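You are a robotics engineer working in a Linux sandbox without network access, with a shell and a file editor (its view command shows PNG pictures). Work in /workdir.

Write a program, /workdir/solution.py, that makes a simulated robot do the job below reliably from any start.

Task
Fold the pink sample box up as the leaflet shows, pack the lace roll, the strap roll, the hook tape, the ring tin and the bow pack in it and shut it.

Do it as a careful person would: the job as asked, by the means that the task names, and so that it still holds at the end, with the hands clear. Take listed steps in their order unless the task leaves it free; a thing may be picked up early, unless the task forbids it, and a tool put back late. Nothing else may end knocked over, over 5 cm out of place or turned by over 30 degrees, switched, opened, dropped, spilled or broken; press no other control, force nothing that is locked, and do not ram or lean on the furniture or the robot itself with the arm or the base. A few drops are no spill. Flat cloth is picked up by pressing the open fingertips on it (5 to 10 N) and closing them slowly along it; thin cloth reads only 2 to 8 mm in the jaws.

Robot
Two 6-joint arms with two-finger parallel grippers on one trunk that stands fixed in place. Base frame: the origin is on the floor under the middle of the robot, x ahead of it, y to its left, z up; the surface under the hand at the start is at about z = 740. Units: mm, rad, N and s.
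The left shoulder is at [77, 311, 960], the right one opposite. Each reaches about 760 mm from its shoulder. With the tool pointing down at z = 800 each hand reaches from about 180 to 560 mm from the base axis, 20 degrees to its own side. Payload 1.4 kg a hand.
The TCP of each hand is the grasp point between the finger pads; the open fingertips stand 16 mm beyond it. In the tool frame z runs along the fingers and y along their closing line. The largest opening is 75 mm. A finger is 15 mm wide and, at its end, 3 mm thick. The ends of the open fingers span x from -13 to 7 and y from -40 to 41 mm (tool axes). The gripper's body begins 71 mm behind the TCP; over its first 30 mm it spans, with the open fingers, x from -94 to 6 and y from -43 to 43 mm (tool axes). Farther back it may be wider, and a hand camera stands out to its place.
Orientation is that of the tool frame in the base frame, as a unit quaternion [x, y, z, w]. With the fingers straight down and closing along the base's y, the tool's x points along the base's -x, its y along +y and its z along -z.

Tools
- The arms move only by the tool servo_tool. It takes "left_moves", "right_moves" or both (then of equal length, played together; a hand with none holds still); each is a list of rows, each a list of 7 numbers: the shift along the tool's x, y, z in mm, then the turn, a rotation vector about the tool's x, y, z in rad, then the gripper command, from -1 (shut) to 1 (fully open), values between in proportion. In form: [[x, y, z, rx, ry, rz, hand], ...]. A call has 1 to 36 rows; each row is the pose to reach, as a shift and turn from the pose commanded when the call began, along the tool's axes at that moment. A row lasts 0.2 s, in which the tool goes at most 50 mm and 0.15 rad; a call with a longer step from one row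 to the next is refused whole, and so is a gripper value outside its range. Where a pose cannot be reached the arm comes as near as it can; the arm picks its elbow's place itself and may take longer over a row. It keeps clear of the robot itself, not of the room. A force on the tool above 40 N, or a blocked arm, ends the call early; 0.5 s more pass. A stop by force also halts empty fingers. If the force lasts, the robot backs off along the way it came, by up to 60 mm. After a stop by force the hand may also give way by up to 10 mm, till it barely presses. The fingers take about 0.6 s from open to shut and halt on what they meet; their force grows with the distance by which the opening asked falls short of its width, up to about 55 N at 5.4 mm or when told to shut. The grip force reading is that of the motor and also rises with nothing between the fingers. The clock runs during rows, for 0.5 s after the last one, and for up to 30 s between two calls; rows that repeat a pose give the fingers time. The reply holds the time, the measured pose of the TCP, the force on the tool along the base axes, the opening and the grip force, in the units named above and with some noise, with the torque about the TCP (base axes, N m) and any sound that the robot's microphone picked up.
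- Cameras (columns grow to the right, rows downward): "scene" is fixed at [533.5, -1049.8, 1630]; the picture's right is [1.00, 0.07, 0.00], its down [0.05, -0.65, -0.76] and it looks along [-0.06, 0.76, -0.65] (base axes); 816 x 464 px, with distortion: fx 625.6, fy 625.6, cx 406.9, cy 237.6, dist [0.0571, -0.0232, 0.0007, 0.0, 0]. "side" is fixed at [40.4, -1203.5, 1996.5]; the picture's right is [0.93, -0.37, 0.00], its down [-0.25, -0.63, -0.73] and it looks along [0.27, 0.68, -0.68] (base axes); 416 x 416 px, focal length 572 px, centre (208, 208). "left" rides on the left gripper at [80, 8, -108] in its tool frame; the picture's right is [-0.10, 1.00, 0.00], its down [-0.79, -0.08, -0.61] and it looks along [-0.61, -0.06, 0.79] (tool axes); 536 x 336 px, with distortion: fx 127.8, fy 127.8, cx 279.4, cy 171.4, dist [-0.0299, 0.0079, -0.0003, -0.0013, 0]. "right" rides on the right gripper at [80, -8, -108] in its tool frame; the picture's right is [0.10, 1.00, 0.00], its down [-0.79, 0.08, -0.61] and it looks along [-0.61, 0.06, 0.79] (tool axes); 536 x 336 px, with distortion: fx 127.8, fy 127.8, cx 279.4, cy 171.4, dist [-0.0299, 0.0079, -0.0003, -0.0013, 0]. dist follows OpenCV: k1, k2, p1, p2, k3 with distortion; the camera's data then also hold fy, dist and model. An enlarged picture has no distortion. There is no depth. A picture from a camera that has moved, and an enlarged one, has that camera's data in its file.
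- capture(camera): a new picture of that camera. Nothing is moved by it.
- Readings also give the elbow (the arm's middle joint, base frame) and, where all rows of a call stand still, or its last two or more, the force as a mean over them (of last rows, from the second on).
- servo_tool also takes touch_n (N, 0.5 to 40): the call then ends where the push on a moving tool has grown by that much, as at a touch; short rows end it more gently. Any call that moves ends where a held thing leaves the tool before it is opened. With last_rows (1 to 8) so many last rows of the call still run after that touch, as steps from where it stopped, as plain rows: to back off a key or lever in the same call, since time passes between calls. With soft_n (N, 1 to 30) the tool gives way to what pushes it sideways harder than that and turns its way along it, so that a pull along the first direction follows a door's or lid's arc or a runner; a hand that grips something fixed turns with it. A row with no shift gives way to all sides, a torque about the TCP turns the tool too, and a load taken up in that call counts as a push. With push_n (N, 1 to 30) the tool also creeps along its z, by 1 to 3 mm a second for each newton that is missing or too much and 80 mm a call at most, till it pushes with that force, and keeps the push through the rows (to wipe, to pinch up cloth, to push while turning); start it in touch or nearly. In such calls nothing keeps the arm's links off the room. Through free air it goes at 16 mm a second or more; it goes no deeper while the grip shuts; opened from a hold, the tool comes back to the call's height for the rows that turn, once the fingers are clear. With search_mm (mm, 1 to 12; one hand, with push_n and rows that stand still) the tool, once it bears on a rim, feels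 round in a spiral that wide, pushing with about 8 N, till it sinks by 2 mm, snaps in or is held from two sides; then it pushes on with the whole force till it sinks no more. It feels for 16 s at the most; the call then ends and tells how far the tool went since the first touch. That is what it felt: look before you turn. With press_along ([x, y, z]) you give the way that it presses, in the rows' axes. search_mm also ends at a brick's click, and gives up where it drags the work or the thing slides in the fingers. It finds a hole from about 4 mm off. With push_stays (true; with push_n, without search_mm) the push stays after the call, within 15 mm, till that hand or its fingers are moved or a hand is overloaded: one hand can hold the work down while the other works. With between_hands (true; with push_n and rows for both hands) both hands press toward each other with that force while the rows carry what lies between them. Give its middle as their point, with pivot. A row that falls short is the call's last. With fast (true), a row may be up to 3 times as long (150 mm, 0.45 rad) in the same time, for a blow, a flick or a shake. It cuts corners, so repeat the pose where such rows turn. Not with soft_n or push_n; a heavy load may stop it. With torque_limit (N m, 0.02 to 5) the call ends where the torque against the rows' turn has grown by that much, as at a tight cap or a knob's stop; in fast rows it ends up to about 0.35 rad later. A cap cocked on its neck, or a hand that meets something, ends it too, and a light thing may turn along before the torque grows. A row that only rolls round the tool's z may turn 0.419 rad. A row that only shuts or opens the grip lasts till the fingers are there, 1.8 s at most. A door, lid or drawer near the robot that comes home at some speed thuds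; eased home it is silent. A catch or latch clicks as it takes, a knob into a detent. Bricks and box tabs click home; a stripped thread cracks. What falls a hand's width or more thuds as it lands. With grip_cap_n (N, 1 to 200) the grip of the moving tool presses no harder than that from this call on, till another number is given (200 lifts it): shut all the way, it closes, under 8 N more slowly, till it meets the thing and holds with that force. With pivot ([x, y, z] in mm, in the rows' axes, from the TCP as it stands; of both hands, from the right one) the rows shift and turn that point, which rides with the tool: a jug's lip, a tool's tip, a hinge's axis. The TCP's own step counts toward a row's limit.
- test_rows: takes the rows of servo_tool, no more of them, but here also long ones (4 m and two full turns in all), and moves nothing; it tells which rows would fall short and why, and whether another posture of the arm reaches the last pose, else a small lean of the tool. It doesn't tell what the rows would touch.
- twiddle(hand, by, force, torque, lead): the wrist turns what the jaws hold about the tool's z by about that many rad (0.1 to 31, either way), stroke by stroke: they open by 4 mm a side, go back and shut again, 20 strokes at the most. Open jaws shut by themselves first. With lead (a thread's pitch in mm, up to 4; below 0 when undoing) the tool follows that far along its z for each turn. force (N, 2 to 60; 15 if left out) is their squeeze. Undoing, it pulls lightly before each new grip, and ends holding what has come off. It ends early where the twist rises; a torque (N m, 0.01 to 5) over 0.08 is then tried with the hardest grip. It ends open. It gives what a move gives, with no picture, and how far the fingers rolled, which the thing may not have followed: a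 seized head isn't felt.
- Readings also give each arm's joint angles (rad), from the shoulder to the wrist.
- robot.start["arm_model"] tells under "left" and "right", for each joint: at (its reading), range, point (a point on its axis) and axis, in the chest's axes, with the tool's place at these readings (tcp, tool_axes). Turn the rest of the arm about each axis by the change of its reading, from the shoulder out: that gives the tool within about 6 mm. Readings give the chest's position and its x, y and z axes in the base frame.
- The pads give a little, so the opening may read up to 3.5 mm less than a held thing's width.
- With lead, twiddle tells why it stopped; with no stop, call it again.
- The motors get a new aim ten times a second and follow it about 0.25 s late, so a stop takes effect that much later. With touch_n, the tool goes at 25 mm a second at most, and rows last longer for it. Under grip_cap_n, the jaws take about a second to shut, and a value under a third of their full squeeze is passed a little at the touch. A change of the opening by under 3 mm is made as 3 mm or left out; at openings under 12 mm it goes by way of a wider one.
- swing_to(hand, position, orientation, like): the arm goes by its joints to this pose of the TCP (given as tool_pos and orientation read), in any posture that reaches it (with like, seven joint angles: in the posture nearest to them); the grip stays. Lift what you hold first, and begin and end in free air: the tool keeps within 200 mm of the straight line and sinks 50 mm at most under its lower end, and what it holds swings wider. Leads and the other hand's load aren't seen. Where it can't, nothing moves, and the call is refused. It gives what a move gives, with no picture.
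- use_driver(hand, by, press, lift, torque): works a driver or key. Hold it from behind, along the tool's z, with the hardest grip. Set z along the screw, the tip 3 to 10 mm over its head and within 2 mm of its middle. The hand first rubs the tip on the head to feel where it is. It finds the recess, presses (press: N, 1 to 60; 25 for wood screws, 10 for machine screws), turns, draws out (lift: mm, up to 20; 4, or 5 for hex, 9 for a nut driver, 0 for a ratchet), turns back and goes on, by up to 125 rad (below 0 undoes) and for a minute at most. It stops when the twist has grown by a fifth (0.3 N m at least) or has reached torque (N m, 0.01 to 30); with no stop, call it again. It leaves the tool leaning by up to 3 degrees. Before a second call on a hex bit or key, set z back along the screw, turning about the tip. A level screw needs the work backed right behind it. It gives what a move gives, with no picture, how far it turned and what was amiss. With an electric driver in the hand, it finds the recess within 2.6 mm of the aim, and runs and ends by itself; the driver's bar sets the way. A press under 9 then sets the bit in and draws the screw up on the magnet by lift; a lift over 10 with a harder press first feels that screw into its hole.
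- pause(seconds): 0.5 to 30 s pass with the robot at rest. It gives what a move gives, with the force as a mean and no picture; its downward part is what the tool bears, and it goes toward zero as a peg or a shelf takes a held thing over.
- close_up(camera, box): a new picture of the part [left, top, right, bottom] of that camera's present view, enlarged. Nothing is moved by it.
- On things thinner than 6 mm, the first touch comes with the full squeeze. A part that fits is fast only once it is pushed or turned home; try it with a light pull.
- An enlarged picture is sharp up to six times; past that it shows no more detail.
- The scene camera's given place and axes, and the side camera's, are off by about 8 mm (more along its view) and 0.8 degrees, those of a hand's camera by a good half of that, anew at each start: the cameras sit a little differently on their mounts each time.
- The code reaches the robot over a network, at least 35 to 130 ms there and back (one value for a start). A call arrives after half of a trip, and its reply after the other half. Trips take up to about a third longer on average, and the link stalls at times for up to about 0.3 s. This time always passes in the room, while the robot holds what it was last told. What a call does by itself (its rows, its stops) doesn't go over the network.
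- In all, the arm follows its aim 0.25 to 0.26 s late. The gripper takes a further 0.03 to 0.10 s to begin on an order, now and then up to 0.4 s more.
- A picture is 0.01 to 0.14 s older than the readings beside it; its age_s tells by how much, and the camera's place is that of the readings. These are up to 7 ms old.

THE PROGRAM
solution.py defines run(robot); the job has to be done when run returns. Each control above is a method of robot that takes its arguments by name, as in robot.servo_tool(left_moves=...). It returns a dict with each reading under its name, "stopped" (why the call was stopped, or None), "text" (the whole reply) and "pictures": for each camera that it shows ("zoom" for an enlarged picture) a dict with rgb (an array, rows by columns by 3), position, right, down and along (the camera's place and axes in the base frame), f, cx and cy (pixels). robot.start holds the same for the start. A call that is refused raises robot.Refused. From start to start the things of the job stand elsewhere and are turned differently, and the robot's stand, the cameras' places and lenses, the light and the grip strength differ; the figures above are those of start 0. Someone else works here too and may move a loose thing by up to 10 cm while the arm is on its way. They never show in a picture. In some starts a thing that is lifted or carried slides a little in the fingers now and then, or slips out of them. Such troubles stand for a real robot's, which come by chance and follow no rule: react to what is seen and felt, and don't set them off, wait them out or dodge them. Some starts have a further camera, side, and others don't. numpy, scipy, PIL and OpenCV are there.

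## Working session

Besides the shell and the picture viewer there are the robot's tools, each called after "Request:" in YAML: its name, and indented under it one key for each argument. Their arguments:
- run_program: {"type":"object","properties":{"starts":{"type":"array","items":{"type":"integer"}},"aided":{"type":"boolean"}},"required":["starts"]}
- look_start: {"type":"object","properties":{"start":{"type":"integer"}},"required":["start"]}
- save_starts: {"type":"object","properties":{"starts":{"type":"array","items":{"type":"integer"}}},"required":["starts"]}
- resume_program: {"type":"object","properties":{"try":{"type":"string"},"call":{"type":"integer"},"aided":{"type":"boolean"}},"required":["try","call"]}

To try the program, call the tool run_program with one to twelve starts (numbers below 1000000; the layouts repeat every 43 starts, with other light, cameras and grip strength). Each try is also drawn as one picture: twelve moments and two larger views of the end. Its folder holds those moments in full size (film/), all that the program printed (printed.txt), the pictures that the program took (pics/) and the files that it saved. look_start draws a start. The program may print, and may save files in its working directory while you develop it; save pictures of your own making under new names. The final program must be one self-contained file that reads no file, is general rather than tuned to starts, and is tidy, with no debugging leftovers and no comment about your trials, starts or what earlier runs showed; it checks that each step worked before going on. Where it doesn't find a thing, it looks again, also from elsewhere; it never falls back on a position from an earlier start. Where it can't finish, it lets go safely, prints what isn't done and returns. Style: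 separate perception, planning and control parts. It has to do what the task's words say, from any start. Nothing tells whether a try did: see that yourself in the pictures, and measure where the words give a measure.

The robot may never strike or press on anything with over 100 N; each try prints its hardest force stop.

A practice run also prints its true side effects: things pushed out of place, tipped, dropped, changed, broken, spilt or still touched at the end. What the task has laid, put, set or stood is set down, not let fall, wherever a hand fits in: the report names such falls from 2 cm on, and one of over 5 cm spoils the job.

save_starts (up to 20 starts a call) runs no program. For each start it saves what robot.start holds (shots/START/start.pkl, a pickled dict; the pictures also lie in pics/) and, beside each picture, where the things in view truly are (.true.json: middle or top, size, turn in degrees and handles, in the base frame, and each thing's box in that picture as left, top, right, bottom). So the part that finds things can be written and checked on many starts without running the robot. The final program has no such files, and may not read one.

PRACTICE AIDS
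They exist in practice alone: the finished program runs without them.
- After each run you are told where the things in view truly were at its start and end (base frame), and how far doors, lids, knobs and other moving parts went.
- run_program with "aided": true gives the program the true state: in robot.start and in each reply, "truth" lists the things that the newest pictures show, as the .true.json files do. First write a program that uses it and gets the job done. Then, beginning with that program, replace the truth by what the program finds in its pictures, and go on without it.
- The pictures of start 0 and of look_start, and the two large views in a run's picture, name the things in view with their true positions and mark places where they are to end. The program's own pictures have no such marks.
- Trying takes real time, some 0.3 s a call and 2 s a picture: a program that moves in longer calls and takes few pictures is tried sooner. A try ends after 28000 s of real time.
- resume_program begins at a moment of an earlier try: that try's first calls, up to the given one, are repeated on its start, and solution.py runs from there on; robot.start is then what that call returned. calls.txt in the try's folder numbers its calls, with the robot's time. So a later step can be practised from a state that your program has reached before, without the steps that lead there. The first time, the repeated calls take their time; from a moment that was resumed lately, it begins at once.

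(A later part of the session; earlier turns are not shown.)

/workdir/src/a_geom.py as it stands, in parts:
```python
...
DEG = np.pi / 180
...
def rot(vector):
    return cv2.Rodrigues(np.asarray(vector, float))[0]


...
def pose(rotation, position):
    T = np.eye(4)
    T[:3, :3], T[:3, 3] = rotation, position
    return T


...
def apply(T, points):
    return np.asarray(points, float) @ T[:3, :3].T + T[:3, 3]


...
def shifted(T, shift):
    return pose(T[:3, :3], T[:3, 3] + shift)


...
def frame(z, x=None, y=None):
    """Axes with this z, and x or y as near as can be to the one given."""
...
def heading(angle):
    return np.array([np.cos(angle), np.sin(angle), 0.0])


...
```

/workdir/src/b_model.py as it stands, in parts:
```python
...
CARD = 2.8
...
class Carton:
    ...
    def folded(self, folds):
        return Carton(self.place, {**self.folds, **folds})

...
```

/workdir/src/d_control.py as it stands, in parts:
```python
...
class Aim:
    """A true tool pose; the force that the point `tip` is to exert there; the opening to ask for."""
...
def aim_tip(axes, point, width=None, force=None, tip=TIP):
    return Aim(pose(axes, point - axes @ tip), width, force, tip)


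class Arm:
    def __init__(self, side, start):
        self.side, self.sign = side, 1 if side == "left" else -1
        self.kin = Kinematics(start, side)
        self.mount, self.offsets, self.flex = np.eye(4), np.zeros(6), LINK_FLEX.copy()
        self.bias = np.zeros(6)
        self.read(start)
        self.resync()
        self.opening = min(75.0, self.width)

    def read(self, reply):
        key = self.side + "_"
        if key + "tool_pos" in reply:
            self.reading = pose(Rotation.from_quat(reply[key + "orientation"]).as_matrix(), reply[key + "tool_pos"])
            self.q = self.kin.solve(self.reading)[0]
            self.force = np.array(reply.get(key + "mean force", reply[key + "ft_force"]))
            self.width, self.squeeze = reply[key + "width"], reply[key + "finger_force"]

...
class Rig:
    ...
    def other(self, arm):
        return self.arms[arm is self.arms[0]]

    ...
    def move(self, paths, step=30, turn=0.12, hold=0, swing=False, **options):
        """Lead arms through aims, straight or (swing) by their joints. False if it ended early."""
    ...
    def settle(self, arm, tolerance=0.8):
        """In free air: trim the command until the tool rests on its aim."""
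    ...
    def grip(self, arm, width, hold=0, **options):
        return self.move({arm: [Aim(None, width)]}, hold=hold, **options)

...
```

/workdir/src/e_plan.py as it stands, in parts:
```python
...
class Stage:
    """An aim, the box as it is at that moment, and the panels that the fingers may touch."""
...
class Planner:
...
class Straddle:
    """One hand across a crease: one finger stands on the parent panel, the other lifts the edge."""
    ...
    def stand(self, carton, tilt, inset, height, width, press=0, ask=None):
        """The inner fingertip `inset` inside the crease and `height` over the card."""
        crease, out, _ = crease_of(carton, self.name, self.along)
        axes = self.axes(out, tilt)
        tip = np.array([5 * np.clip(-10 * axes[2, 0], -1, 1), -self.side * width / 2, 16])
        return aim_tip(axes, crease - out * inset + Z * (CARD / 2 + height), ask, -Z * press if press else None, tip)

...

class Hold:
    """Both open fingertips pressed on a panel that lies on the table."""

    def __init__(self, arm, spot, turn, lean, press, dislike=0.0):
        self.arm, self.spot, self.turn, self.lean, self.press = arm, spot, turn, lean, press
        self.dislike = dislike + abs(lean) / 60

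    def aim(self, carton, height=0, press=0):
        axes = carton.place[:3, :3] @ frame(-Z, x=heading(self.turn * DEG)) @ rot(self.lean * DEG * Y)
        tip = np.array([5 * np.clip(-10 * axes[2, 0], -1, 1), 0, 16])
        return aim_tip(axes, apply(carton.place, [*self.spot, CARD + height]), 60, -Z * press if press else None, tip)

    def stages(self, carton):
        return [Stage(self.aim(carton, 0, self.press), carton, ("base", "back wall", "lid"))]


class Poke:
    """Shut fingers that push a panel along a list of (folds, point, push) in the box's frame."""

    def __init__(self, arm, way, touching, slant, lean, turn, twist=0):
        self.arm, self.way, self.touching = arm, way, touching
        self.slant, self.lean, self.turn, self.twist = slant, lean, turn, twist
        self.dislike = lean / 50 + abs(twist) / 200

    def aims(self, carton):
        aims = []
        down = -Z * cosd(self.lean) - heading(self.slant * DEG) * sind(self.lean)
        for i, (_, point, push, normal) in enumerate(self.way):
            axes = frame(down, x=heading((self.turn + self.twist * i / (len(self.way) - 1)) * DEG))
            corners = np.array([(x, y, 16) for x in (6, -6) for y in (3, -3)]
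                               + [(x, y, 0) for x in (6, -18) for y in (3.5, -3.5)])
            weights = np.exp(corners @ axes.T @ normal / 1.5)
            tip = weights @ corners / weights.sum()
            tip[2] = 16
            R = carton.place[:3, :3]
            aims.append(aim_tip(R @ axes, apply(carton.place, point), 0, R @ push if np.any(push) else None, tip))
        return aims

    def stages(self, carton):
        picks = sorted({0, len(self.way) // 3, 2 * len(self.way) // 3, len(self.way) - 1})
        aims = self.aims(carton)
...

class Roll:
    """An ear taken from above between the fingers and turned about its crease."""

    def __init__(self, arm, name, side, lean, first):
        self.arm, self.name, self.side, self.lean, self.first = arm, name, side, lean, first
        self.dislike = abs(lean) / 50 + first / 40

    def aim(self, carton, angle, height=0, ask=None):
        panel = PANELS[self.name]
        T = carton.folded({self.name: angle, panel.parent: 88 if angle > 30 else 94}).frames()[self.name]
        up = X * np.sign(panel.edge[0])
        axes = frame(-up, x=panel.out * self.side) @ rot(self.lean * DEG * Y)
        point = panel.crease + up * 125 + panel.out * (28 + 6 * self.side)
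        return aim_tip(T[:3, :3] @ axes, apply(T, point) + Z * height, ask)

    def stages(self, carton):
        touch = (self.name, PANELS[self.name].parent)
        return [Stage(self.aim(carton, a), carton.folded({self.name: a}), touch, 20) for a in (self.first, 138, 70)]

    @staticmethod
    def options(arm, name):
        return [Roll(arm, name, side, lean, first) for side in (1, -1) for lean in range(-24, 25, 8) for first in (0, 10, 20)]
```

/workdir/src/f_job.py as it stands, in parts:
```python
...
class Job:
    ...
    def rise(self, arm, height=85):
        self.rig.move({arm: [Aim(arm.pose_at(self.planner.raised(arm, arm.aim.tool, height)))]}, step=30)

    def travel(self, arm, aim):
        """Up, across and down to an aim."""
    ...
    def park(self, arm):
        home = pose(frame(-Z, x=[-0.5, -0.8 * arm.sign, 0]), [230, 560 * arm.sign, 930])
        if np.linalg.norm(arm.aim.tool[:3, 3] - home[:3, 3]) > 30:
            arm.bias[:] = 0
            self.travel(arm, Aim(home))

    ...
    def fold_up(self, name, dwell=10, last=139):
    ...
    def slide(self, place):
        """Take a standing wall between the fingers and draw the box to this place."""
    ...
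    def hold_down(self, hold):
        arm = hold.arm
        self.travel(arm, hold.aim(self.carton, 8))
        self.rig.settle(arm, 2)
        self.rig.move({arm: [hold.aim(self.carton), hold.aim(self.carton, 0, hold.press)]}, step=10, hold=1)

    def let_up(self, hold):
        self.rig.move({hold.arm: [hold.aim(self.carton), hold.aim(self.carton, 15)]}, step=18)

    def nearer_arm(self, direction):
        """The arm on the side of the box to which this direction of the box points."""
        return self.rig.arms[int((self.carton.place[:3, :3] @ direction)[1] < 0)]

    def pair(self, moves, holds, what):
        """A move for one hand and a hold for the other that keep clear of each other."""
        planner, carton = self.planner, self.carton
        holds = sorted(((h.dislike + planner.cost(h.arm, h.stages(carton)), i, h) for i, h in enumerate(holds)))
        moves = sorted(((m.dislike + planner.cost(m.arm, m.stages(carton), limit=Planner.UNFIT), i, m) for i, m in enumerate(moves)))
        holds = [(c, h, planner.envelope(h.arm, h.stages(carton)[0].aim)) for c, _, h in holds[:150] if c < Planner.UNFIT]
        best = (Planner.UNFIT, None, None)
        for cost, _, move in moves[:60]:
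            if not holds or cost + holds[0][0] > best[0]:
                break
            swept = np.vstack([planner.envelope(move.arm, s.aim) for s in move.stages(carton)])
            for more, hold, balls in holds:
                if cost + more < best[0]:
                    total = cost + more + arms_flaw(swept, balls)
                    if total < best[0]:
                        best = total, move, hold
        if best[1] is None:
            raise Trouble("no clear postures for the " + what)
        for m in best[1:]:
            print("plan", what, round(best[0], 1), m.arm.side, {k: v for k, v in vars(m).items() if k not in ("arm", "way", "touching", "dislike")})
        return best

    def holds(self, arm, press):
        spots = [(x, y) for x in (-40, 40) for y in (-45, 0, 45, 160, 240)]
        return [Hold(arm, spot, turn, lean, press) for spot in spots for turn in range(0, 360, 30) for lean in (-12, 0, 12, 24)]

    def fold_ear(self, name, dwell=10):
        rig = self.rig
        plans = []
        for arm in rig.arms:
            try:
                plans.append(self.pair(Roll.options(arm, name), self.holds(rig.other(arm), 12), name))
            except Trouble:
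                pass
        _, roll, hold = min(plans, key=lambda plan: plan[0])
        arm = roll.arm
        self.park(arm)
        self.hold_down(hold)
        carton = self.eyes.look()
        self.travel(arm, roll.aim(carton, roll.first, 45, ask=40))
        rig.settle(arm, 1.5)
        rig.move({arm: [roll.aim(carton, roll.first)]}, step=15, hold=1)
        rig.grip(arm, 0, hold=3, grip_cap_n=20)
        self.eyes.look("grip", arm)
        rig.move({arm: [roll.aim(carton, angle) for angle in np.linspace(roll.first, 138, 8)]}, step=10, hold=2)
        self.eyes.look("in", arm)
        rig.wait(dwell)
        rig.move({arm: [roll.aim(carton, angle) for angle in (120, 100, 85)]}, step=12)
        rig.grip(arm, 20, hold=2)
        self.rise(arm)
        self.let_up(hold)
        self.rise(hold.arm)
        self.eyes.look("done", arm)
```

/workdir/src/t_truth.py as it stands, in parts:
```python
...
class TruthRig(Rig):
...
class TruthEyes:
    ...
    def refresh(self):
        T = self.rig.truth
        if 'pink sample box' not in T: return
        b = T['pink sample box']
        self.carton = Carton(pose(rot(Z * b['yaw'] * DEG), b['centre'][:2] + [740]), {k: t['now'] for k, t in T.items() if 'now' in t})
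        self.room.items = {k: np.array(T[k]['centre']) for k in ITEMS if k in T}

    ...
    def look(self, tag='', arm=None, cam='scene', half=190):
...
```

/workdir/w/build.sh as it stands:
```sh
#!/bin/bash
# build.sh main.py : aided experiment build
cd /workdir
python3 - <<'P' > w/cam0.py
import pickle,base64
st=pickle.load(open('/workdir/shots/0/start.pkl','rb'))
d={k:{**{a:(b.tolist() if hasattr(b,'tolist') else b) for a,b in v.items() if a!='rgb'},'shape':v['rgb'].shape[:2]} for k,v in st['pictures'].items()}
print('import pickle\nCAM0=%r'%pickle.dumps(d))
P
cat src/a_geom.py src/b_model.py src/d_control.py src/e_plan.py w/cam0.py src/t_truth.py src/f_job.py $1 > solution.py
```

```bash
cd /workdir; cat > w/x1.py <<'E'
def run(robot):
    rig=TruthRig(robot); job=Job(rig,TruthEyes(rig)); job.eyes.look()
    job.fold_up('left side')
    job.slide(pose(rot(-180*DEG*Z),[392,15,740]))
    for n in ('right front ear','left front ear','right back ear','left back ear'): job.fold_ear(n)
E
w/build.sh w/x1.py; python3 w/mock.py 0 'box=(392,15,-180),rs=80,ls=80' 2>&1 | cut -c1-220 | grep -v -E "^[0-9]+ |slack" | tail -14
```

```text
plan left side left {'side': 1, 'lean': 0, 'along': -56, 'press': 19.5} {'lead': 1.1}
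plan slide left {} {}
plan right front ear 0.5 left {'name': 'right front ear', 'side': -1, 'lean': 8, 'first': 10}
plan right front ear 0.5 right {'spot': (-40, 160), 'turn': 0, 'lean': 0, 'press': 12}
plan left front ear 0.0 left {'name': 'left front ear', 'side': 1, 'lean': 0, 'first': 0}
plan left front ear 0.0 right {'spot': (-40, 160), 'turn': 330, 'lean': 0, 'press': 12}
plan right back ear 0.6 left {'name': 'right back ear', 'side': -1, 'lean': -8, 'first': 0}
plan right back ear 0.6 right {'spot': (-40, 240), 'turn': 270, 'lean': 0, 'press': 12}
plan left back ear 2.3 right {'name': 'left back ear', 'side': 1, 'lean': -8, 'first': 0}
plan left back ear 2.3 left {'spot': (40, -45), 'turn': 60, 'lean': 24, 'press': 12}
cpu 8.260612487792969
```

Request:
resume_program:
  try: "026_start0"
  call: 73
  aided: true

```text
start 0: the program crashed; ended at 356 s after 124 calls; force stops 0; side effects: none; picture: runs/031_start0/film.png
truly, at the start (base frame, mm): pink sample box middle [466.0, 69.0, 741.0], turned -167.0 degrees; lace roll middle [466.0, 343.0, 752.0], turned 137.0 degrees; pink sample box inside top [467.0, 67.0, 743.0], turned -167.0 degrees; strap roll middle [613.0, 293.0, 749.0], turned 169.0 degrees; hook tape middle [696.0, -281.0, 754.0], turned 41.0 degrees; ring tin middle [546.0, -323.0, 750.0], turned -33.0 degrees; bow pack middle [530.0, -407.0, 751.0], turned -65.0 degrees; pink sample box right lid wing middle [400.0, -158.0, 741.0], turned to 0.0 degrees (shut 90.0, open 0.0); pink sample box right back ear middle [368.0, -60.0, 741.0], turned to 0.0 degrees (shut 90.0, open 0.0); pink sample box lid middle [511.0, -130.0, 741.0], turned to 0.0 degrees (shut 90.0, open 0.0); pink sample box lid flap middle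 [532.0, -222.0, 741.0], turned to 0.0 degrees (shut 90.0, open 0.0); pink sample box back wall middle [489.0, -33.0, 741.0], turned to -0.0 degrees (shut 90.0, open 0.0); pink sample box right side middle [345.0, 41.0, 741.0], turned to 0.0 degrees (shut 90.0, open 0.0); pink sample box inner wall middle [432.0, 220.0, 741.0], turned to 0.0 degrees (shut 90.0, open 0.0); pink sample box left lid wing middle [623.0, -107.0, 741.0], turned to 0.0 degrees (shut 90.0, open 0.0); pink sample box wall top middle [438.0, 196.0, 741.0], turned to -0.0 degrees (shut 90.0, open 0.0)
truly, at the end (base frame, mm): pink sample box middle [390.0, 18.0, 742.0], turned 180.0 degrees; lace roll middle [466.0, 343.0, 752.0], turned 137.0 degrees; pink sample box inside top [390.0, 16.0, 743.0], turned 180.0 degrees; strap roll middle [613.0, 293.0, 749.0], turned 169.0 degrees; hook tape middle [696.0, -281.0, 754.0], turned 41.0 degrees; ring tin middle [546.0, -323.0, 750.0], turned -33.0 degrees; bow pack middle [530.0, -407.0, 751.0], turned -65.0 degrees; pink sample box right back ear middle [310.0, -64.0, 768.0], turned to 80.6 degrees (shut 90.0, open 0.0); pink sample box right side middle [286.0, 18.0, 764.0], turned to 82.4 degrees (shut 90.0, open 0.0); pink sample box lid middle [390.0, -186.0, 741.0], turned to 1.1 degrees (shut 90.0, open 0.0); pink sample box lid flap middle [389.0, -280.0, 742.0], turned to 0.0 degrees (shut 90.0, open 0.0); pink sample box left lid wing middle [504.0, -189.0, 742.0], turned to 0.1 degrees (shut 90.0, open 0.0); pink sample box back wall middle [390.0, -87.0, 742.0], turned to -1.4 degrees (shut 90.0, open 0.0); pink sample box right lid wing middle [275.0, -188.0, 742.0], turned to 0.0 degrees (shut 90.0, open 0.0); pink sample box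 left back ear middle [495.0, -86.0, 765.0], turned to -0.9 degrees (shut 90.0, open 0.0); pink sample box right front ear middle [314.0, 100.0, 768.0], turned to 81.6 degrees (shut 90.0, open 0.0)
truly, parts that move: pink sample box right lid wing turns from 90 (shut) to 0 (open) degrees: 0 at the start, 0 to 0 on the way, 0 at the end; pink sample box right back ear turns from 90 (shut) to 0 (open) degrees: 0 at the start, -0.9 to 135.8 on the way, 80.6 at the end; pink sample box lid turns from 90 (shut) to 0 (open) degrees: 0 at the start, 0 to 1.3 on the way, 1.1 at the end; pink sample box lid flap turns from 90 (shut) to 0 (open) degrees: 0 at the start, 0 to 0 on the way, 0 at the end; pink sample box back wall turns from 90 (shut) to 0 (open) degrees: -0 at the start, -1.5 to 0.3 on the way, -1.4 at the end; pink sample box right side turns from 90 (shut) to 0 (open) degrees: 0 at the start, 0 to 94 on the way, 82.4 at the end; pink sample box inner wall turns from 90 (shut) to 0 (open) degrees: 0 at the start, 0 to 0 on the way, -0 at the end; pink sample box left lid wing turns from 90 (shut) to 0 (open) degrees: 0 at the start, 0 to 0.1 on the way, 0.1 at the end
] w74.5/0 ls=31 | box 385 64 742 -176 
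slack -5.1 37 tilt [-74. -53.   0.] F[-3.  1. 14.] w13.9/3 ls=125 | box 386 64 742 -177 
40 flush [-99. -59.  10.] F[ 3. -4.  4.] w2.7/11 ls=119 | box 376 58 741 -175 
42 over [-97. -57.   9.] F[-1.  0.  6.] w2.4/29 ls=137 lfe=-5 lbe=-5 | box 372 53 741 -174 
46 done [-108.  -61.   77.] F[ 5. -2. -1.] w25.3/0 ls=81 lfe=-1 lbe=-1 | box 378 51 742 -175 
plan slide left {} {}
58 slid [-106.  -27.   91.] F[ 2. -0. -1.] w25.3/0  | box 392 18 742 180 
plan right front ear 0.5 left {'name': 'right front ear', 'side': -1, 'lean': 8, 'first': 10}
plan right front ear 0.5 right {'spot': (-40, 160), 'turn': 0, 'lean': 0, 'press': 12}
70 grip [  94. -100.   23.] F[0. 0. 0.] w2.4/23 rs=94 rfe=10 | box 390 18 742 180 
72 in [ 87. -60.  24.] F[ 1.  0. -1.] w2.5/24 rs=87 rfe=138 bw=-1 lid=1 | box 391 18 742 180 
79 done [ 79. -81.  87.] F[-0. -1. -1.] w20.4/0 rs=82 rfe=82 lid=0 | box 390 18 742 180 
plan left front ear 0.0 left {'name': 'left front ear', 'side': 1, 'lean': 0, 'first': 0}
plan left front ear 0.0 right {'spot': (-40, 160), 'turn': 330, 'lean': 0, 'press': 12}
93 grip [-100. -111.   22.] F[-0.  0. -0.] w2.4/23 ls=94 lfe=0 | box 391 18 742 180 
95 in [-78. -56.  24.] F[-3.  1. -1.] w3.0/24 ls=86 lfe=130 bw=0 | box 390 18 742 180 
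102 done [-68. -81.  86.] F[ 1. -0. -1.] w20.6/0 ls=82 lfe=78 | box 390 18 742 180 
plan right back ear 0.7 left {'name': 'right back ear', 'side': -1, 'lean': -8, 'first': 0}
plan right back ear 0.7 right {'spot': (-40, 240), 'turn': 270, 'lean': 0, 'press': 12}
115 grip [100.  99.  23.] F[ 0.  0. -0.] w2.5/23 rs=92 rbe=0 | box 390 18 742 180 
117 in [88. 65. 24.] F[-3.  4. -2.] w2.4/22 rs=87 rbe=136 bw=-1 lid=1 | box 390 18 742 180 
124 done [81. 80. 87.] F[-0.  0. -1.] w20.6/0 rs=82 rbe=81 | box 390 18 742 180 
Traceback (most recent call last):
  File "solution.py", line 959, in run
    for n in ('right front ear','left front ear','right back ear','left back ear'): job.fold_ear(n)
                                                                                    ~~~~~~~~~~~~^^^
  File "solution.py", line 935, in fold_ear
    _, roll, hold = min(plans, key=lambda plan: plan[0])
                    ~~~^^^^^^^^^^^^^^^^^^^^^^^^^^^^^^^^^
ValueError: min() iterable argument is empty
```

```bash
cd /workdir; head -14 runs/031_start0/printed.txt | cut -c1-200
```

```text
plan left side left {'side': 1, 'lean': 12, 'along': -56, 'press': 19.5} {'lead': 0.5}
slack -1.0 13 tilt [-84. -51.   6.] F[-3.  1. 18.] w59.5/8 rs=82 rfe=-1 rbe=-1 ls=40 | box 399 70 741 -178 
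17 free [-77. -57.  13.] F[11. -7. -0.] w75.0/0 ls=17 | box 397 69 741 -178 
slack -1.6 25 tilt [-99. -51.   3.] F[-2. -2. 17.] w39.6/8 rs=81 ls=53 | box 387 64 742 -177 
29 free [-90. -56.  16.] F[10. -5.  2.] w74.5/0 ls=31 | box 385 64 742 -176 
slack -5.1 37 tilt [-74. -53.   0.] F[-3.  1. 14.] w13.9/3 ls=125 | box 386 64 742 -177 
40 flush [-99. -59.  10.] F[ 3. -4.  4.] w2.7/11 ls=119 | box 376 58 741 -175 
42 over [-97. -57.   9.] F[-1.  0.  6.] w2.4/29 ls=137 lfe=-5 lbe=-5 | box 372 53 741 -174 
46 done [-108.  -61.   77.] F[ 5. -2. -1.] w25.3/0 ls=81 lfe=-1 lbe=-1 | box 378 51 742 -175 
plan slide left {} {}
58 slid [-106.  -27.   91.] F[ 2. -0. -1.] w25.3/0  | box 392 18 742 180 
plan right front ear 0.5 left {'name': 'right front ear', 'side': -1, 'lean': 8, 'first': 10}
plan right front ear 0.5 right {'spot': (-40, 160), 'turn': 0, 'lean': 0, 'press': 12}
70 grip [  94. -100.   23.] F[0. 0. 0.] w2.4/23 rs=94 rfe=10 | box 390 18 742 180 
```

```bash
cd /workdir; python3 - <<'E'
p='src/e_plan.py'; s=open(p).read()
a=s.index("class Hold:"); b=s.index("class Roll:")
s=s[:a]+'''class Hold:
    """Fingertips pressed on a panel that lies on the table: both if the hand stands level, else shut."""

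    def __init__(self, arm, spot, turn, lean, press, tilt=0):
        self.arm, self.spot, self.turn, self.lean, self.tilt, self.press = arm, spot, turn, lean, tilt, press
        self.width = 0 if tilt else 60
        self.dislike = np.hypot(lean, tilt) / 60 + 0.2 * bool(tilt)

    def aim(self, carton, height=0, press=0):
        axes = carton.place[:3, :3] @ frame(-Z, x=heading(self.turn * DEG)) @ rot([self.tilt * DEG, self.lean * DEG, 0])
        tip = np.array([5 * np.clip(-10 * axes[2, 0], -1, 1), -3 * np.sign(axes[2, 1]) * bool(self.tilt), 16])
        return aim_tip(axes, apply(carton.place, [*self.spot, CARD + height]), self.width, -Z * press if press else None, tip)

    def stages(self, carton):
        flat = [name for name in ("front wall", "wall top", "inner wall", "back wall", "lid") if abs(carton.folds[name]) < 10]
        return [Stage(self.aim(carton, 0, self.press), carton, ["base"] + flat)]

    @staticmethod
    def options(arm, spots, press, tilts=(0,)):
        return [Hold(arm, spot, turn, lean, press, tilt) for spot in spots for turn in range(0, 360, 30)
                for lean in (-24, -12, 0, 12, 24) for tilt in tilts]


class RollOver:
    """The leading fingertip lifts the front strip by its edge, stands the wall up and rolls the rest in."""

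    # inset from the crease, height, tilt, opening, push inward, push down, wall's fold, fold of the two top creases
    LIFT = [(-108, 0.5, -4, 0, 0, 0, 0, 0), (-104, 0, -4, 0, 0, 2, 0, 0), (-98, 0, -4, 0, 6, 1, 0, 0),
            (-96, 12, -8, 0, 6, -3, 4, 12), (-89, 32, -14, 0, 6, -2.5, 10, 24), (-75, 54, -20, 0, 6, -1, 24, 28),
            (-56, 70, -24, 0, 6, 1, 42, 28), (-32, 76, -24, 0, 6, 4, 56, 30), (-5, 76, -24, 0, 6.5, 4, 76, 32),
            (22, 72, -24, 0, 7, 5, 90, 45)]
    ROLL = [(28, 63, -20, 44, 3.5, 8, 90, 62), (33, 48, -16, 44, 2, 11, 90, 90), (32, 35, -12, 44, 1, 12, 90, 112),
            (26, 24, -6, 44, 0, 14, 90, 132)]

    def __init__(self, arm, side, lean, along):
        self.arm, self.grip = arm, Straddle(arm, "front wall", side, lean, along, 22)
        self.dislike = self.grip.dislike + abs(along) / 100

    def aim(self, carton, step):
        inset, height, tilt, width, inward, down = step[:6]
        aim = self.grip.stand(carton, tilt, inset, height - CARD, width, ask=width)
        aim.force = inward * carton.place[:3, 1] - down * Z
        return aim

    def stages(self, carton, steps=None):
        touch = ("front wall", "wall top", "inner wall", "left front ear", "right front ear")
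        return [Stage(self.aim(carton, step), carton.folded({"front wall": step[6], "wall top": step[7] / 2, "inner wall": step[7] / 2}), touch)
                for step in steps or self.LIFT[2::3] + self.LIFT[-1:]]

    @staticmethod
    def options(arm):
        return [RollOver(arm, side, lean, along) for side in (1, -1) for lean in range(-24, 25, 8) for along in (-20, 0, 20)]


'''+s[b:]
open(p,'w').write(s)
p='src/f_job.py'; s=open(p).read()
a=s.index("    def holds(self"); b=s.index("    def fold_ear")
s=s[:a]+s[b:]
s=s.replace("self.holds(rig.other(arm), 12)","Hold.options(rig.other(arm), [(x, y) for x in (-40, 40) for y in (-150, -110, -40, 40, 160, 240)], 12)")
s=s.replace('''for c, _, h in holds[:150] if c < Planner.UNFIT]''','''for c, _, h in holds if c < 4]''')
s+='''    def lock_front(self):
        rig = self.rig
        arm = self.nearer_arm(-Y)
        spots = [(x, y) for x in (-20, 0, 20) for y in (20, 35)]
        _, roll, hold = self.pair(RollOver.options(arm), Hold.options(rig.other(arm), spots, 20, (-25, 0, 25)), "front wall")
        print(vars(roll.grip))
        self.park(arm)
        self.hold_down(hold)
        carton = self.eyes.look()
        self.travel(arm, shifted_aim(roll.aim(carton, roll.LIFT[0]), Z * 8))
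        rig.settle(arm)
        for part in (roll.LIFT[:3], roll.LIFT[3:5], roll.LIFT[5:7], roll.LIFT[7:9], roll.LIFT[9:]):
            rig.move({arm: [roll.aim(carton, step) for step in part]}, step=8)
            self.eyes.look("lift", arm, "side", 130)
        rig.move({arm: [roll.aim(carton, roll.ROLL[0])]}, step=8)
        self.eyes.look("roll", arm, "side", 130)
        self.let_up(hold)
        self.park(hold.arm)
        self.eyes.look("roll", arm, half=130)
        for step in roll.ROLL[1:]:
            rig.move({arm: [roll.aim(carton, step)]}, step=8)
            self.eyes.look("roll", arm, half=130)
        for cap, step in ((15, (12, 20, 0, 20, 0, 12)), (35, (8, 18, 0, 11, 0, 8))):
            aim = roll.aim(carton, step)
            aim.width = 0
            rig.move({arm: [aim]}, step=8, hold=4, grip_cap_n=cap)
            self.eyes.look("shut", arm, half=130)
        rig.move({arm: [roll.aim(carton, (8, 18, 0, 11, 0, 0))]}, step=15)
        rig.grip(arm, 30, hold=2)
        self.rise(arm)
        self.park(arm)
        self.eyes.look("done", arm, half=130)

'''
open(p,'w').write(s)
p='src/d_control.py'; s=open(p).read()
s=s.replace('''class Arm:
''','''def shifted_aim(aim, shift):
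    return Aim(shifted(aim.tool, shift), aim.width, None, aim.tip)


class Arm:
''')
open(p,'w').write(s)
E
cat > w/x1.py <<'E'
def run(robot):
    rig=TruthRig(robot); job=Job(rig,TruthEyes(rig)); job.eyes.look(); job.eyes.look(cam='side')
    job.eyes.rig.truth.setdefault('left front ear',{'now':78}); job.eyes.rig.truth.setdefault('left side',{'now':82}); job.eyes.refresh()
    job.fold_ear('left back ear')
    job.lock_front()
E
w/build.sh w/x1.py; python3 w/mock.py 0 'box=(390,18,-180),rs=80,ls=80,rfe=80,lfe=80,rbe=80' 2>&1 | cut -c1-220 | grep -v -E "^[0-9]+ |slack" | tail -14
```

```text
plan left back ear 0.2 right {'name': 'left back ear', 'side': 1, 'lean': -8, 'first': 0}
plan left back ear 0.2 left {'spot': (40, -150), 'turn': 60, 'lean': 0, 'tilt': 0, 'press': 12, 'width': 60}
plan front wall 1.4 left {'grip': <<run_path>.Straddle object at 0x7f670e5ba4e0>}
plan front wall 1.4 right {'spot': (20, 35), 'turn': 330, 'lean': 24, 'tilt': -25, 'press': 20, 'width': 0}
{'arm': <<run_path>.Arm object at 0x7f670eb9f770>, 'name': 'front wall', 'side': 1, 'lean': 0, 'along': 0, 'press': 22, 'depth': np.float64(45.2), 'dislike': 0.0}
cpu 8.29755425453186
```

```bash
cd /workdir; ls; ls src w; wc -l src/*.py; tail -5 runs/031_start0/calls.txt; cat w/x1.py; cat w/build.sh
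```

```text
pics
runs
shots
solution.py
src
start0
w
src:
a_geom.py
b_model.py
d_control.py
e_plan.py
f_job.py
t_truth.py

w:
a.png
base.py
blank.png
build.sh
cal0.pkl
cam.py
cam0.py
e1.py
e10.py
e11.py
e12.py
e2.py
e3.py
e4.py
e5.py
e6.py
e7.py
e8.py
e9.py
fit0.py
leaf.png
m.png
mock.py
mont.py
o1.py
o2.py
o3.py
o4.py
o5.py
o6.py
prim.py
t1.py
t2.py
t3.py
t4.py
v.py
x1.py
x2.py
x3.py
   97 src/a_geom.py
  189 src/b_model.py
  156 src/d_control.py
  266 src/e_plan.py
  208 src/f_job.py
   79 src/t_truth.py
  995 total
193 352.5 s servo_tool
194 353.5 s servo_tool
195 354.6 s servo_tool
196 355.8 s servo_tool
197 355.8 s close_up
def run(robot):
    rig=TruthRig(robot); job=Job(rig,TruthEyes(rig)); job.eyes.look(); job.eyes.look(cam='side')
    job.eyes.rig.truth.setdefault('left front ear',{'now':78}); job.eyes.rig.truth.setdefault('left side',{'now':82}); job.eyes.refresh()
    job.fold_ear('left back ear')
    job.lock_front()
#!/bin/bash
# build.sh main.py : aided experiment build
cd /workdir
python3 - <<'P' > w/cam0.py
import pickle,base64
st=pickle.load(open('/workdir/shots/0/start.pkl','rb'))
d={k:{**{a:(b.tolist() if hasattr(b,'tolist') else b) for a,b in v.items() if a!='rgb'},'shape':v['rgb'].shape[:2]} for k,v in st['pictures'].items()}
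print('import pickle\nCAM0=%r'%pickle.dumps(d))
P
cat src/a_geom.py src/b_model.py src/d_control.py src/e_plan.py w/cam0.py src/t_truth.py src/f_job.py $1 > solution.py
```

```bash
cd /workdir; cat src/a_geom.py src/b_model.py
```

```text
import itertools

import cv2
import numpy as np
from scipy.optimize import least_squares
from scipy.spatial.transform import Rotation

# ---------------------------------------------------------------------------
# Geometry (mm, rad unless a name says degrees; poses are 4 x 4 matrices)
# ---------------------------------------------------------------------------

DEG = np.pi / 180
X, Y, Z = np.eye(3)


def unit(v):
    v = np.asarray(v, float)
    return v / np.linalg.norm(v)


def cross(a, b):
    return np.array([a[1] * b[2] - a[2] * b[1], a[2] * b[0] - a[0] * b[2], a[0] * b[1] - a[1] * b[0]])


def rot(vector):
    return cv2.Rodrigues(np.asarray(vector, float))[0]


def rotvec(matrix):
    return Rotation.from_matrix(matrix).as_rotvec()


def pose(rotation, position):
    T = np.eye(4)
    T[:3, :3], T[:3, 3] = rotation, position
    return T


def twist(x):
    """The pose for a rotation vector followed by a shift."""
    return pose(rot(x[:3]), x[3:6])


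def inverse(T):
    return pose(T[:3, :3].T, -T[:3, :3].T @ T[:3, 3])


def apply(T, points):
    return np.asarray(points, float) @ T[:3, :3].T + T[:3, 3]


def about(axis, point, angle):
    R = rot(np.asarray(axis, float) * angle)
    return pose(R, point - R @ point)


def shifted(T, shift):
    return pose(T[:3, :3], T[:3, 3] + shift)


def between(A, B, t):
    R = A[:3, :3] @ rot(t * rotvec(A[:3, :3].T @ B[:3, :3]))
    return pose(R, A[:3, 3] + t * (B[:3, 3] - A[:3, 3]))


def frame(z, x=None, y=None):
    """Axes with this z, and x or y as near as can be to the one given."""
    z = unit(z)
    if x is None:
        x = cross(y, z)
    x = unit(np.asarray(x, float) - z * np.dot(x, z))
    return np.stack([x, cross(z, x), z], 1)


def heading(angle):
    return np.array([np.cos(angle), np.sin(angle), 0.0])


def yaw_of(T):
    return np.arctan2(T[1, 0], T[0, 0])


def wrapped(angle):
    return (angle + np.pi) % (2 * np.pi) - np.pi


def sind(degrees):
    return np.sin(degrees * DEG)


def cosd(degrees):
    return np.cos(degrees * DEG)


class Trouble(Exception):
    """A step did not come out as it should."""


# ---------------------------------------------------------------------------
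# Models: arm, hand and carton
# ---------------------------------------------------------------------------

JOINTS = [0, 1, 3, 4, 5, 6]                                  # the six that move, of the seven read
STIFFNESS = np.array([80, 80, 80, 10, 10, 10.0])             # N m per rad
BACKLASH = np.array([2, 5.5, 3, 3, 3.5, 2]) * 1e-3
LINK_FLEX = np.radians([0, 0.05, 0.15, 0.7, 1.1, 0])         # rad per N m that the readings miss
TIP = np.array([0, 0, 16.0])


class Kinematics:
    def __init__(self, start, side):
        model, chest = start["arm_model"][side], np.array(start["chest position"])
        self.at = np.array(model["at"])[JOINTS]
        self.range = np.array(model["range"])[JOINTS]
        self.points = np.array(model["point"])[JOINTS] + chest
        self.axes = np.array([unit(model["axis"][j]) for j in JOINTS])
        axes = Rotation.from_matrix(np.array(model["tool_axes"]).T).as_matrix()
        self.tool = pose(axes, np.array(model["tcp"]) + chest)
        T, p, a = self.chain([0, 0, 0, 0, np.pi / 2, 0])
        forearm = p[3] - p[2]
        self.origin, self.shoulder = p[0], p[1] - p[0]
        self.links = np.linalg.norm(p[2] - p[1]), np.hypot(forearm[0], forearm[2]), p[4][2] - p[3][2]
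        self.crank = np.arctan2(forearm[0], forearm[2])
        self.wrist = apply(inverse(T), [p[3][0], p[3][1], p[4][2]])
        self.upright = T[:3, :3]
        self.signs = np.sign([a[0][2], a[4][0], a[5][2]])

    def chain(self, q):
        """The tool's pose, and a point on and the direction of each joint's axis."""
        T, points, axes = np.eye(4), [], []
        for j in range(6):
            points.append(T[:3, :3] @ self.points[j] + T[:3, 3])
            axes.append(T[:3, :3] @ self.axes[j])
            T = T @ about(self.axes[j], self.points[j], q[j] - self.at[j])
        return T @ self.tool, np.array(points), np.array(axes)

    def forward(self, q):
        return self.chain(q)[0]

    def solve(self, T):
        """Joint angles for a tool pose, and their margin to the ends of travel (below 0: no reach)."""
        upper, fore, last = self.links
        w = apply(T, self.wrist) - self.origin
        yaw = np.arctan2(w[1], w[0])
        R = rot(-yaw * Z) @ T[:3, :3] @ self.upright.T
        pitch = np.arctan2(R[0, 2], R[2, 2]) % (2 * np.pi)
        out = np.hypot(w[0], w[1]) - self.shoulder[0] - last * np.sin(pitch)
        up = w[2] - self.shoulder[2] - last * np.cos(pitch)
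        c = (out ** 2 + up ** 2 - upper ** 2 - fore ** 2) / (2 * upper * fore)
        bend = np.arccos(np.clip(c, -1, 1))
        lift = np.arctan2(out, up) - np.arctan2(fore * np.sin(bend), upper + fore * np.cos(bend))
        elbow = bend - self.crank
        q = np.array([yaw * self.signs[0], lift, elbow, pitch - lift - elbow,
                      np.pi / 2 + np.arcsin(np.clip(-R[1, 2], -1, 1)) * self.signs[1],
                      np.arctan2(R[1, 0], R[1, 1]) * self.signs[2]])
        return q, min(self.margin(q), 4 * (0.97 - c))

    def margin(self, q):
        return min(np.min(q - self.range[:, 0]), np.min(self.range[:, 1] - q))

    def gravity(self, q):
        """Joint torques from the arm's own weight."""
        T, p, a = self.chain(q)
        centres = np.array([(p[1] + p[2]) / 2, (p[2] + p[3]) / 2, p[3], p[4], apply(T, [-44, 0, -100])])
        masses = np.triu(np.tile([1.5, 1.0, 0.45, 0.4, 0.7], (6, 1)), -1)
        levers = masses @ centres - masses.sum(1)[:, None] * p
        return -9.81e-3 * (a[:, 0] * levers[:, 1] - a[:, 1] * levers[:, 0])


def finger_balls(width):
    """The two finger plates as balls (x, y, z, radius) in the tool frame."""
    edges = [(4, z) for z in (14, 2, -12, -28, -46, -66)]
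    edges += [(-5 - 0.74 * (14 - z), z) for z in (14, 2, -12, -28, -46, -66)] + [(-20, -46)]
    return np.array([(x, side * (width / 2 + 2), z, 2.0) for x, z in edges for side in (1, -1)])


def both_sides(balls):
    return [(x, side * y, z, r) for x, y, z, r in balls for side in (1, -1)]


HAND_CORE = [(-44, 0, -135, 34), (-44, 0, -178, 36), (84, 0, -108, 25), (50, 0, -135, 14), (15, 0, -138, 14)]
HAND_BALLS = np.array(both_sides([(-74, 23, -91, 20), (-44, 23, -91, 20), (-14, 23, -91, 20),
                                  (-70, 44, -118, 20), (-18, 44, -118, 20)]) + HAND_CORE, float)
# The wider envelope by which the robot keeps its hands apart.
GUARD_BALLS = np.array(both_sides([(8, 52, -5, 22), (-20, 45, -50, 16), (-88, 74, -132, 22), (-55, 78, -130, 20),
                                   (-22, 84, -130, 20), (-95, 28, -82, 16), (-20, 30, -92, 18)]) + HAND_CORE, float)
LINK_BALLS = 8          # the last so many of an arm's balls are its forearm and upper arm


def arm_balls(kinematics, q, hand):
    """A hand's balls and those of wrist and links, in the base frame."""
    T, p, _ = kinematics.chain(q)
    wrist = apply(T, kinematics.wrist)
    links = [(*wrist, 36), (*(wrist + p[3]) / 2, 40)]
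    links += [(*(p[3] + t * (p[2] - p[3])), 42) for t in (0, 0.2, 0.4, 0.6, 0.8, 1)]
    links += [(*(p[2] + t * (p[1] - p[2])), 48) for t in (0.25, 0.5)]
    return np.vstack([np.c_[apply(T, hand[:, :3]), hand[:, 3]], links])


CARD = 2.8


class Panel:
    """A piece of the blank, in the flat: its crease lies `at` from the base's middle, along `out`."""

    def __init__(self, parent, out, at, corners):
        self.parent, self.out = parent, np.array(out, float)
        self.crease = self.out * at + Z * CARD / 2
        self.axis = cross(self.out, Z)
        corners = np.array(corners, float)
        if cv2.contourArea(corners.astype(np.float32), True) < 0:
            corners = corners[::-1]
        self.corners = corners
        sides = np.roll(corners, -1, 0) - corners
        self.normals = np.c_[sides[:, 1], -sides[:, 0]] / np.linalg.norm(sides, axis=1)[:, None]
        self.offsets = np.sum(self.normals * corners, 1)
        reach = corners @ self.out[:2] - at
        self.depth = reach.max()
        self.edge = np.r_[corners[reach > self.depth - 1].mean(0), CARD / 2]      # the middle of its outer edge

    def outside(self, points):
        """How far points (..., 2) lie outside the outline."""
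        return np.max(points @ self.normals.T - self.offsets, -1)


def make_panels():
    def band(half, near, far, far_half=None):
        far_half = far_half or half
        return [(-half, near), (half, near), (far_half, far), (-far_half, far)]

    panels = {"base": Panel(None, Y, 0, band(101.5, -81.6, 81.6))}
    for name, s in (("right", 1), ("left", -1)):
        def mirrored(corners):
            return [(s * x, y) for x, y in corners]
        panels[name + " side"] = Panel("base", s * X, 101.5, mirrored(
            [(101.5, -78.5), (146.5, -78.5), (146.5, 78.5), (101.5, 78.5)]))
        panels[name + " front ear"] = Panel(name + " side", -Y, 78.3, mirrored(
            [(104.3, -78.5), (104.3, -137.1), (134.5, -137.1), (144.6, -116.9), (144.6, -78.5)]))
        panels[name + " back ear"] = Panel(name + " side", Y, 78.3, mirrored(
            [(104.3, 78.5), (144.6, 78.5), (144.6, 110.4), (134.6, 130.5), (104.3, 130.5)]))
    panels["front wall"] = Panel("base", -Y, 81.6, band(103.3, -81.6, -126.8))
    panels["wall top"] = Panel("front wall", -Y, 126.8, band(98.8, -126.8, -133.3))
    panels["inner wall"] = Panel("wall top", -Y, 133.3, band(98.8, -133.3, -176.5, 95.9))
    panels["back wall"] = Panel("base", Y, 81.6, band(102.5, 81.6, 126.7))
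    panels["lid"] = Panel("back wall", Y, 126.7, band(98, 126.7, 279.6))
    panels["lid flap"] = Panel("lid", Y, 279.6, band(92.4, 279.6, 316.3, 80.6))
    for name, s in (("right", 1), ("left", -1)):
        outline = [(98, 132), (111, 138.1), (119.9, 148), (127.2, 159.6), (134.1, 173.4), (134.2, 258.5), (98, 272.8)]
        panels[name + " lid wing"] = Panel("lid", s * X, 97, [(s * x, y) for x, y in outline])
    return panels


PANELS = make_panels()


class Carton:
    """Where the box lies and how far each crease is folded (degrees)."""

    def __init__(self, place, folds=None):
        self.place = place
        self.folds = {name: 0.0 for name in PANELS}
        self.folds.update(folds or {})

    def folded(self, folds):
        return Carton(self.place, {**self.folds, **folds})

    def frames(self):
        """For each panel, the pose that takes its flat coordinates to the base frame."""
        frames = {}
        for name, panel in PANELS.items():
            if panel.parent is None:
                frames[name] = self.place
            else:
                frames[name] = frames[panel.parent] @ about(panel.axis, panel.crease, self.folds[name] * DEG)
        return frames

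    def gap(self, balls, ignore=()):
        """The least distance from the balls to the card."""
        least = np.inf
        for name, T in self.frames().items():
            if name not in ignore:
                local = (balls[:, :3] - T[:3, 3]) @ T[:3, :3]
                beside = np.maximum(PANELS[name].outside(local[:, :2]), 0)
                least = min(least, np.min(np.hypot(beside, local[:, 2] - CARD / 2) - balls[:, 3]) - CARD / 2)
        return least
```

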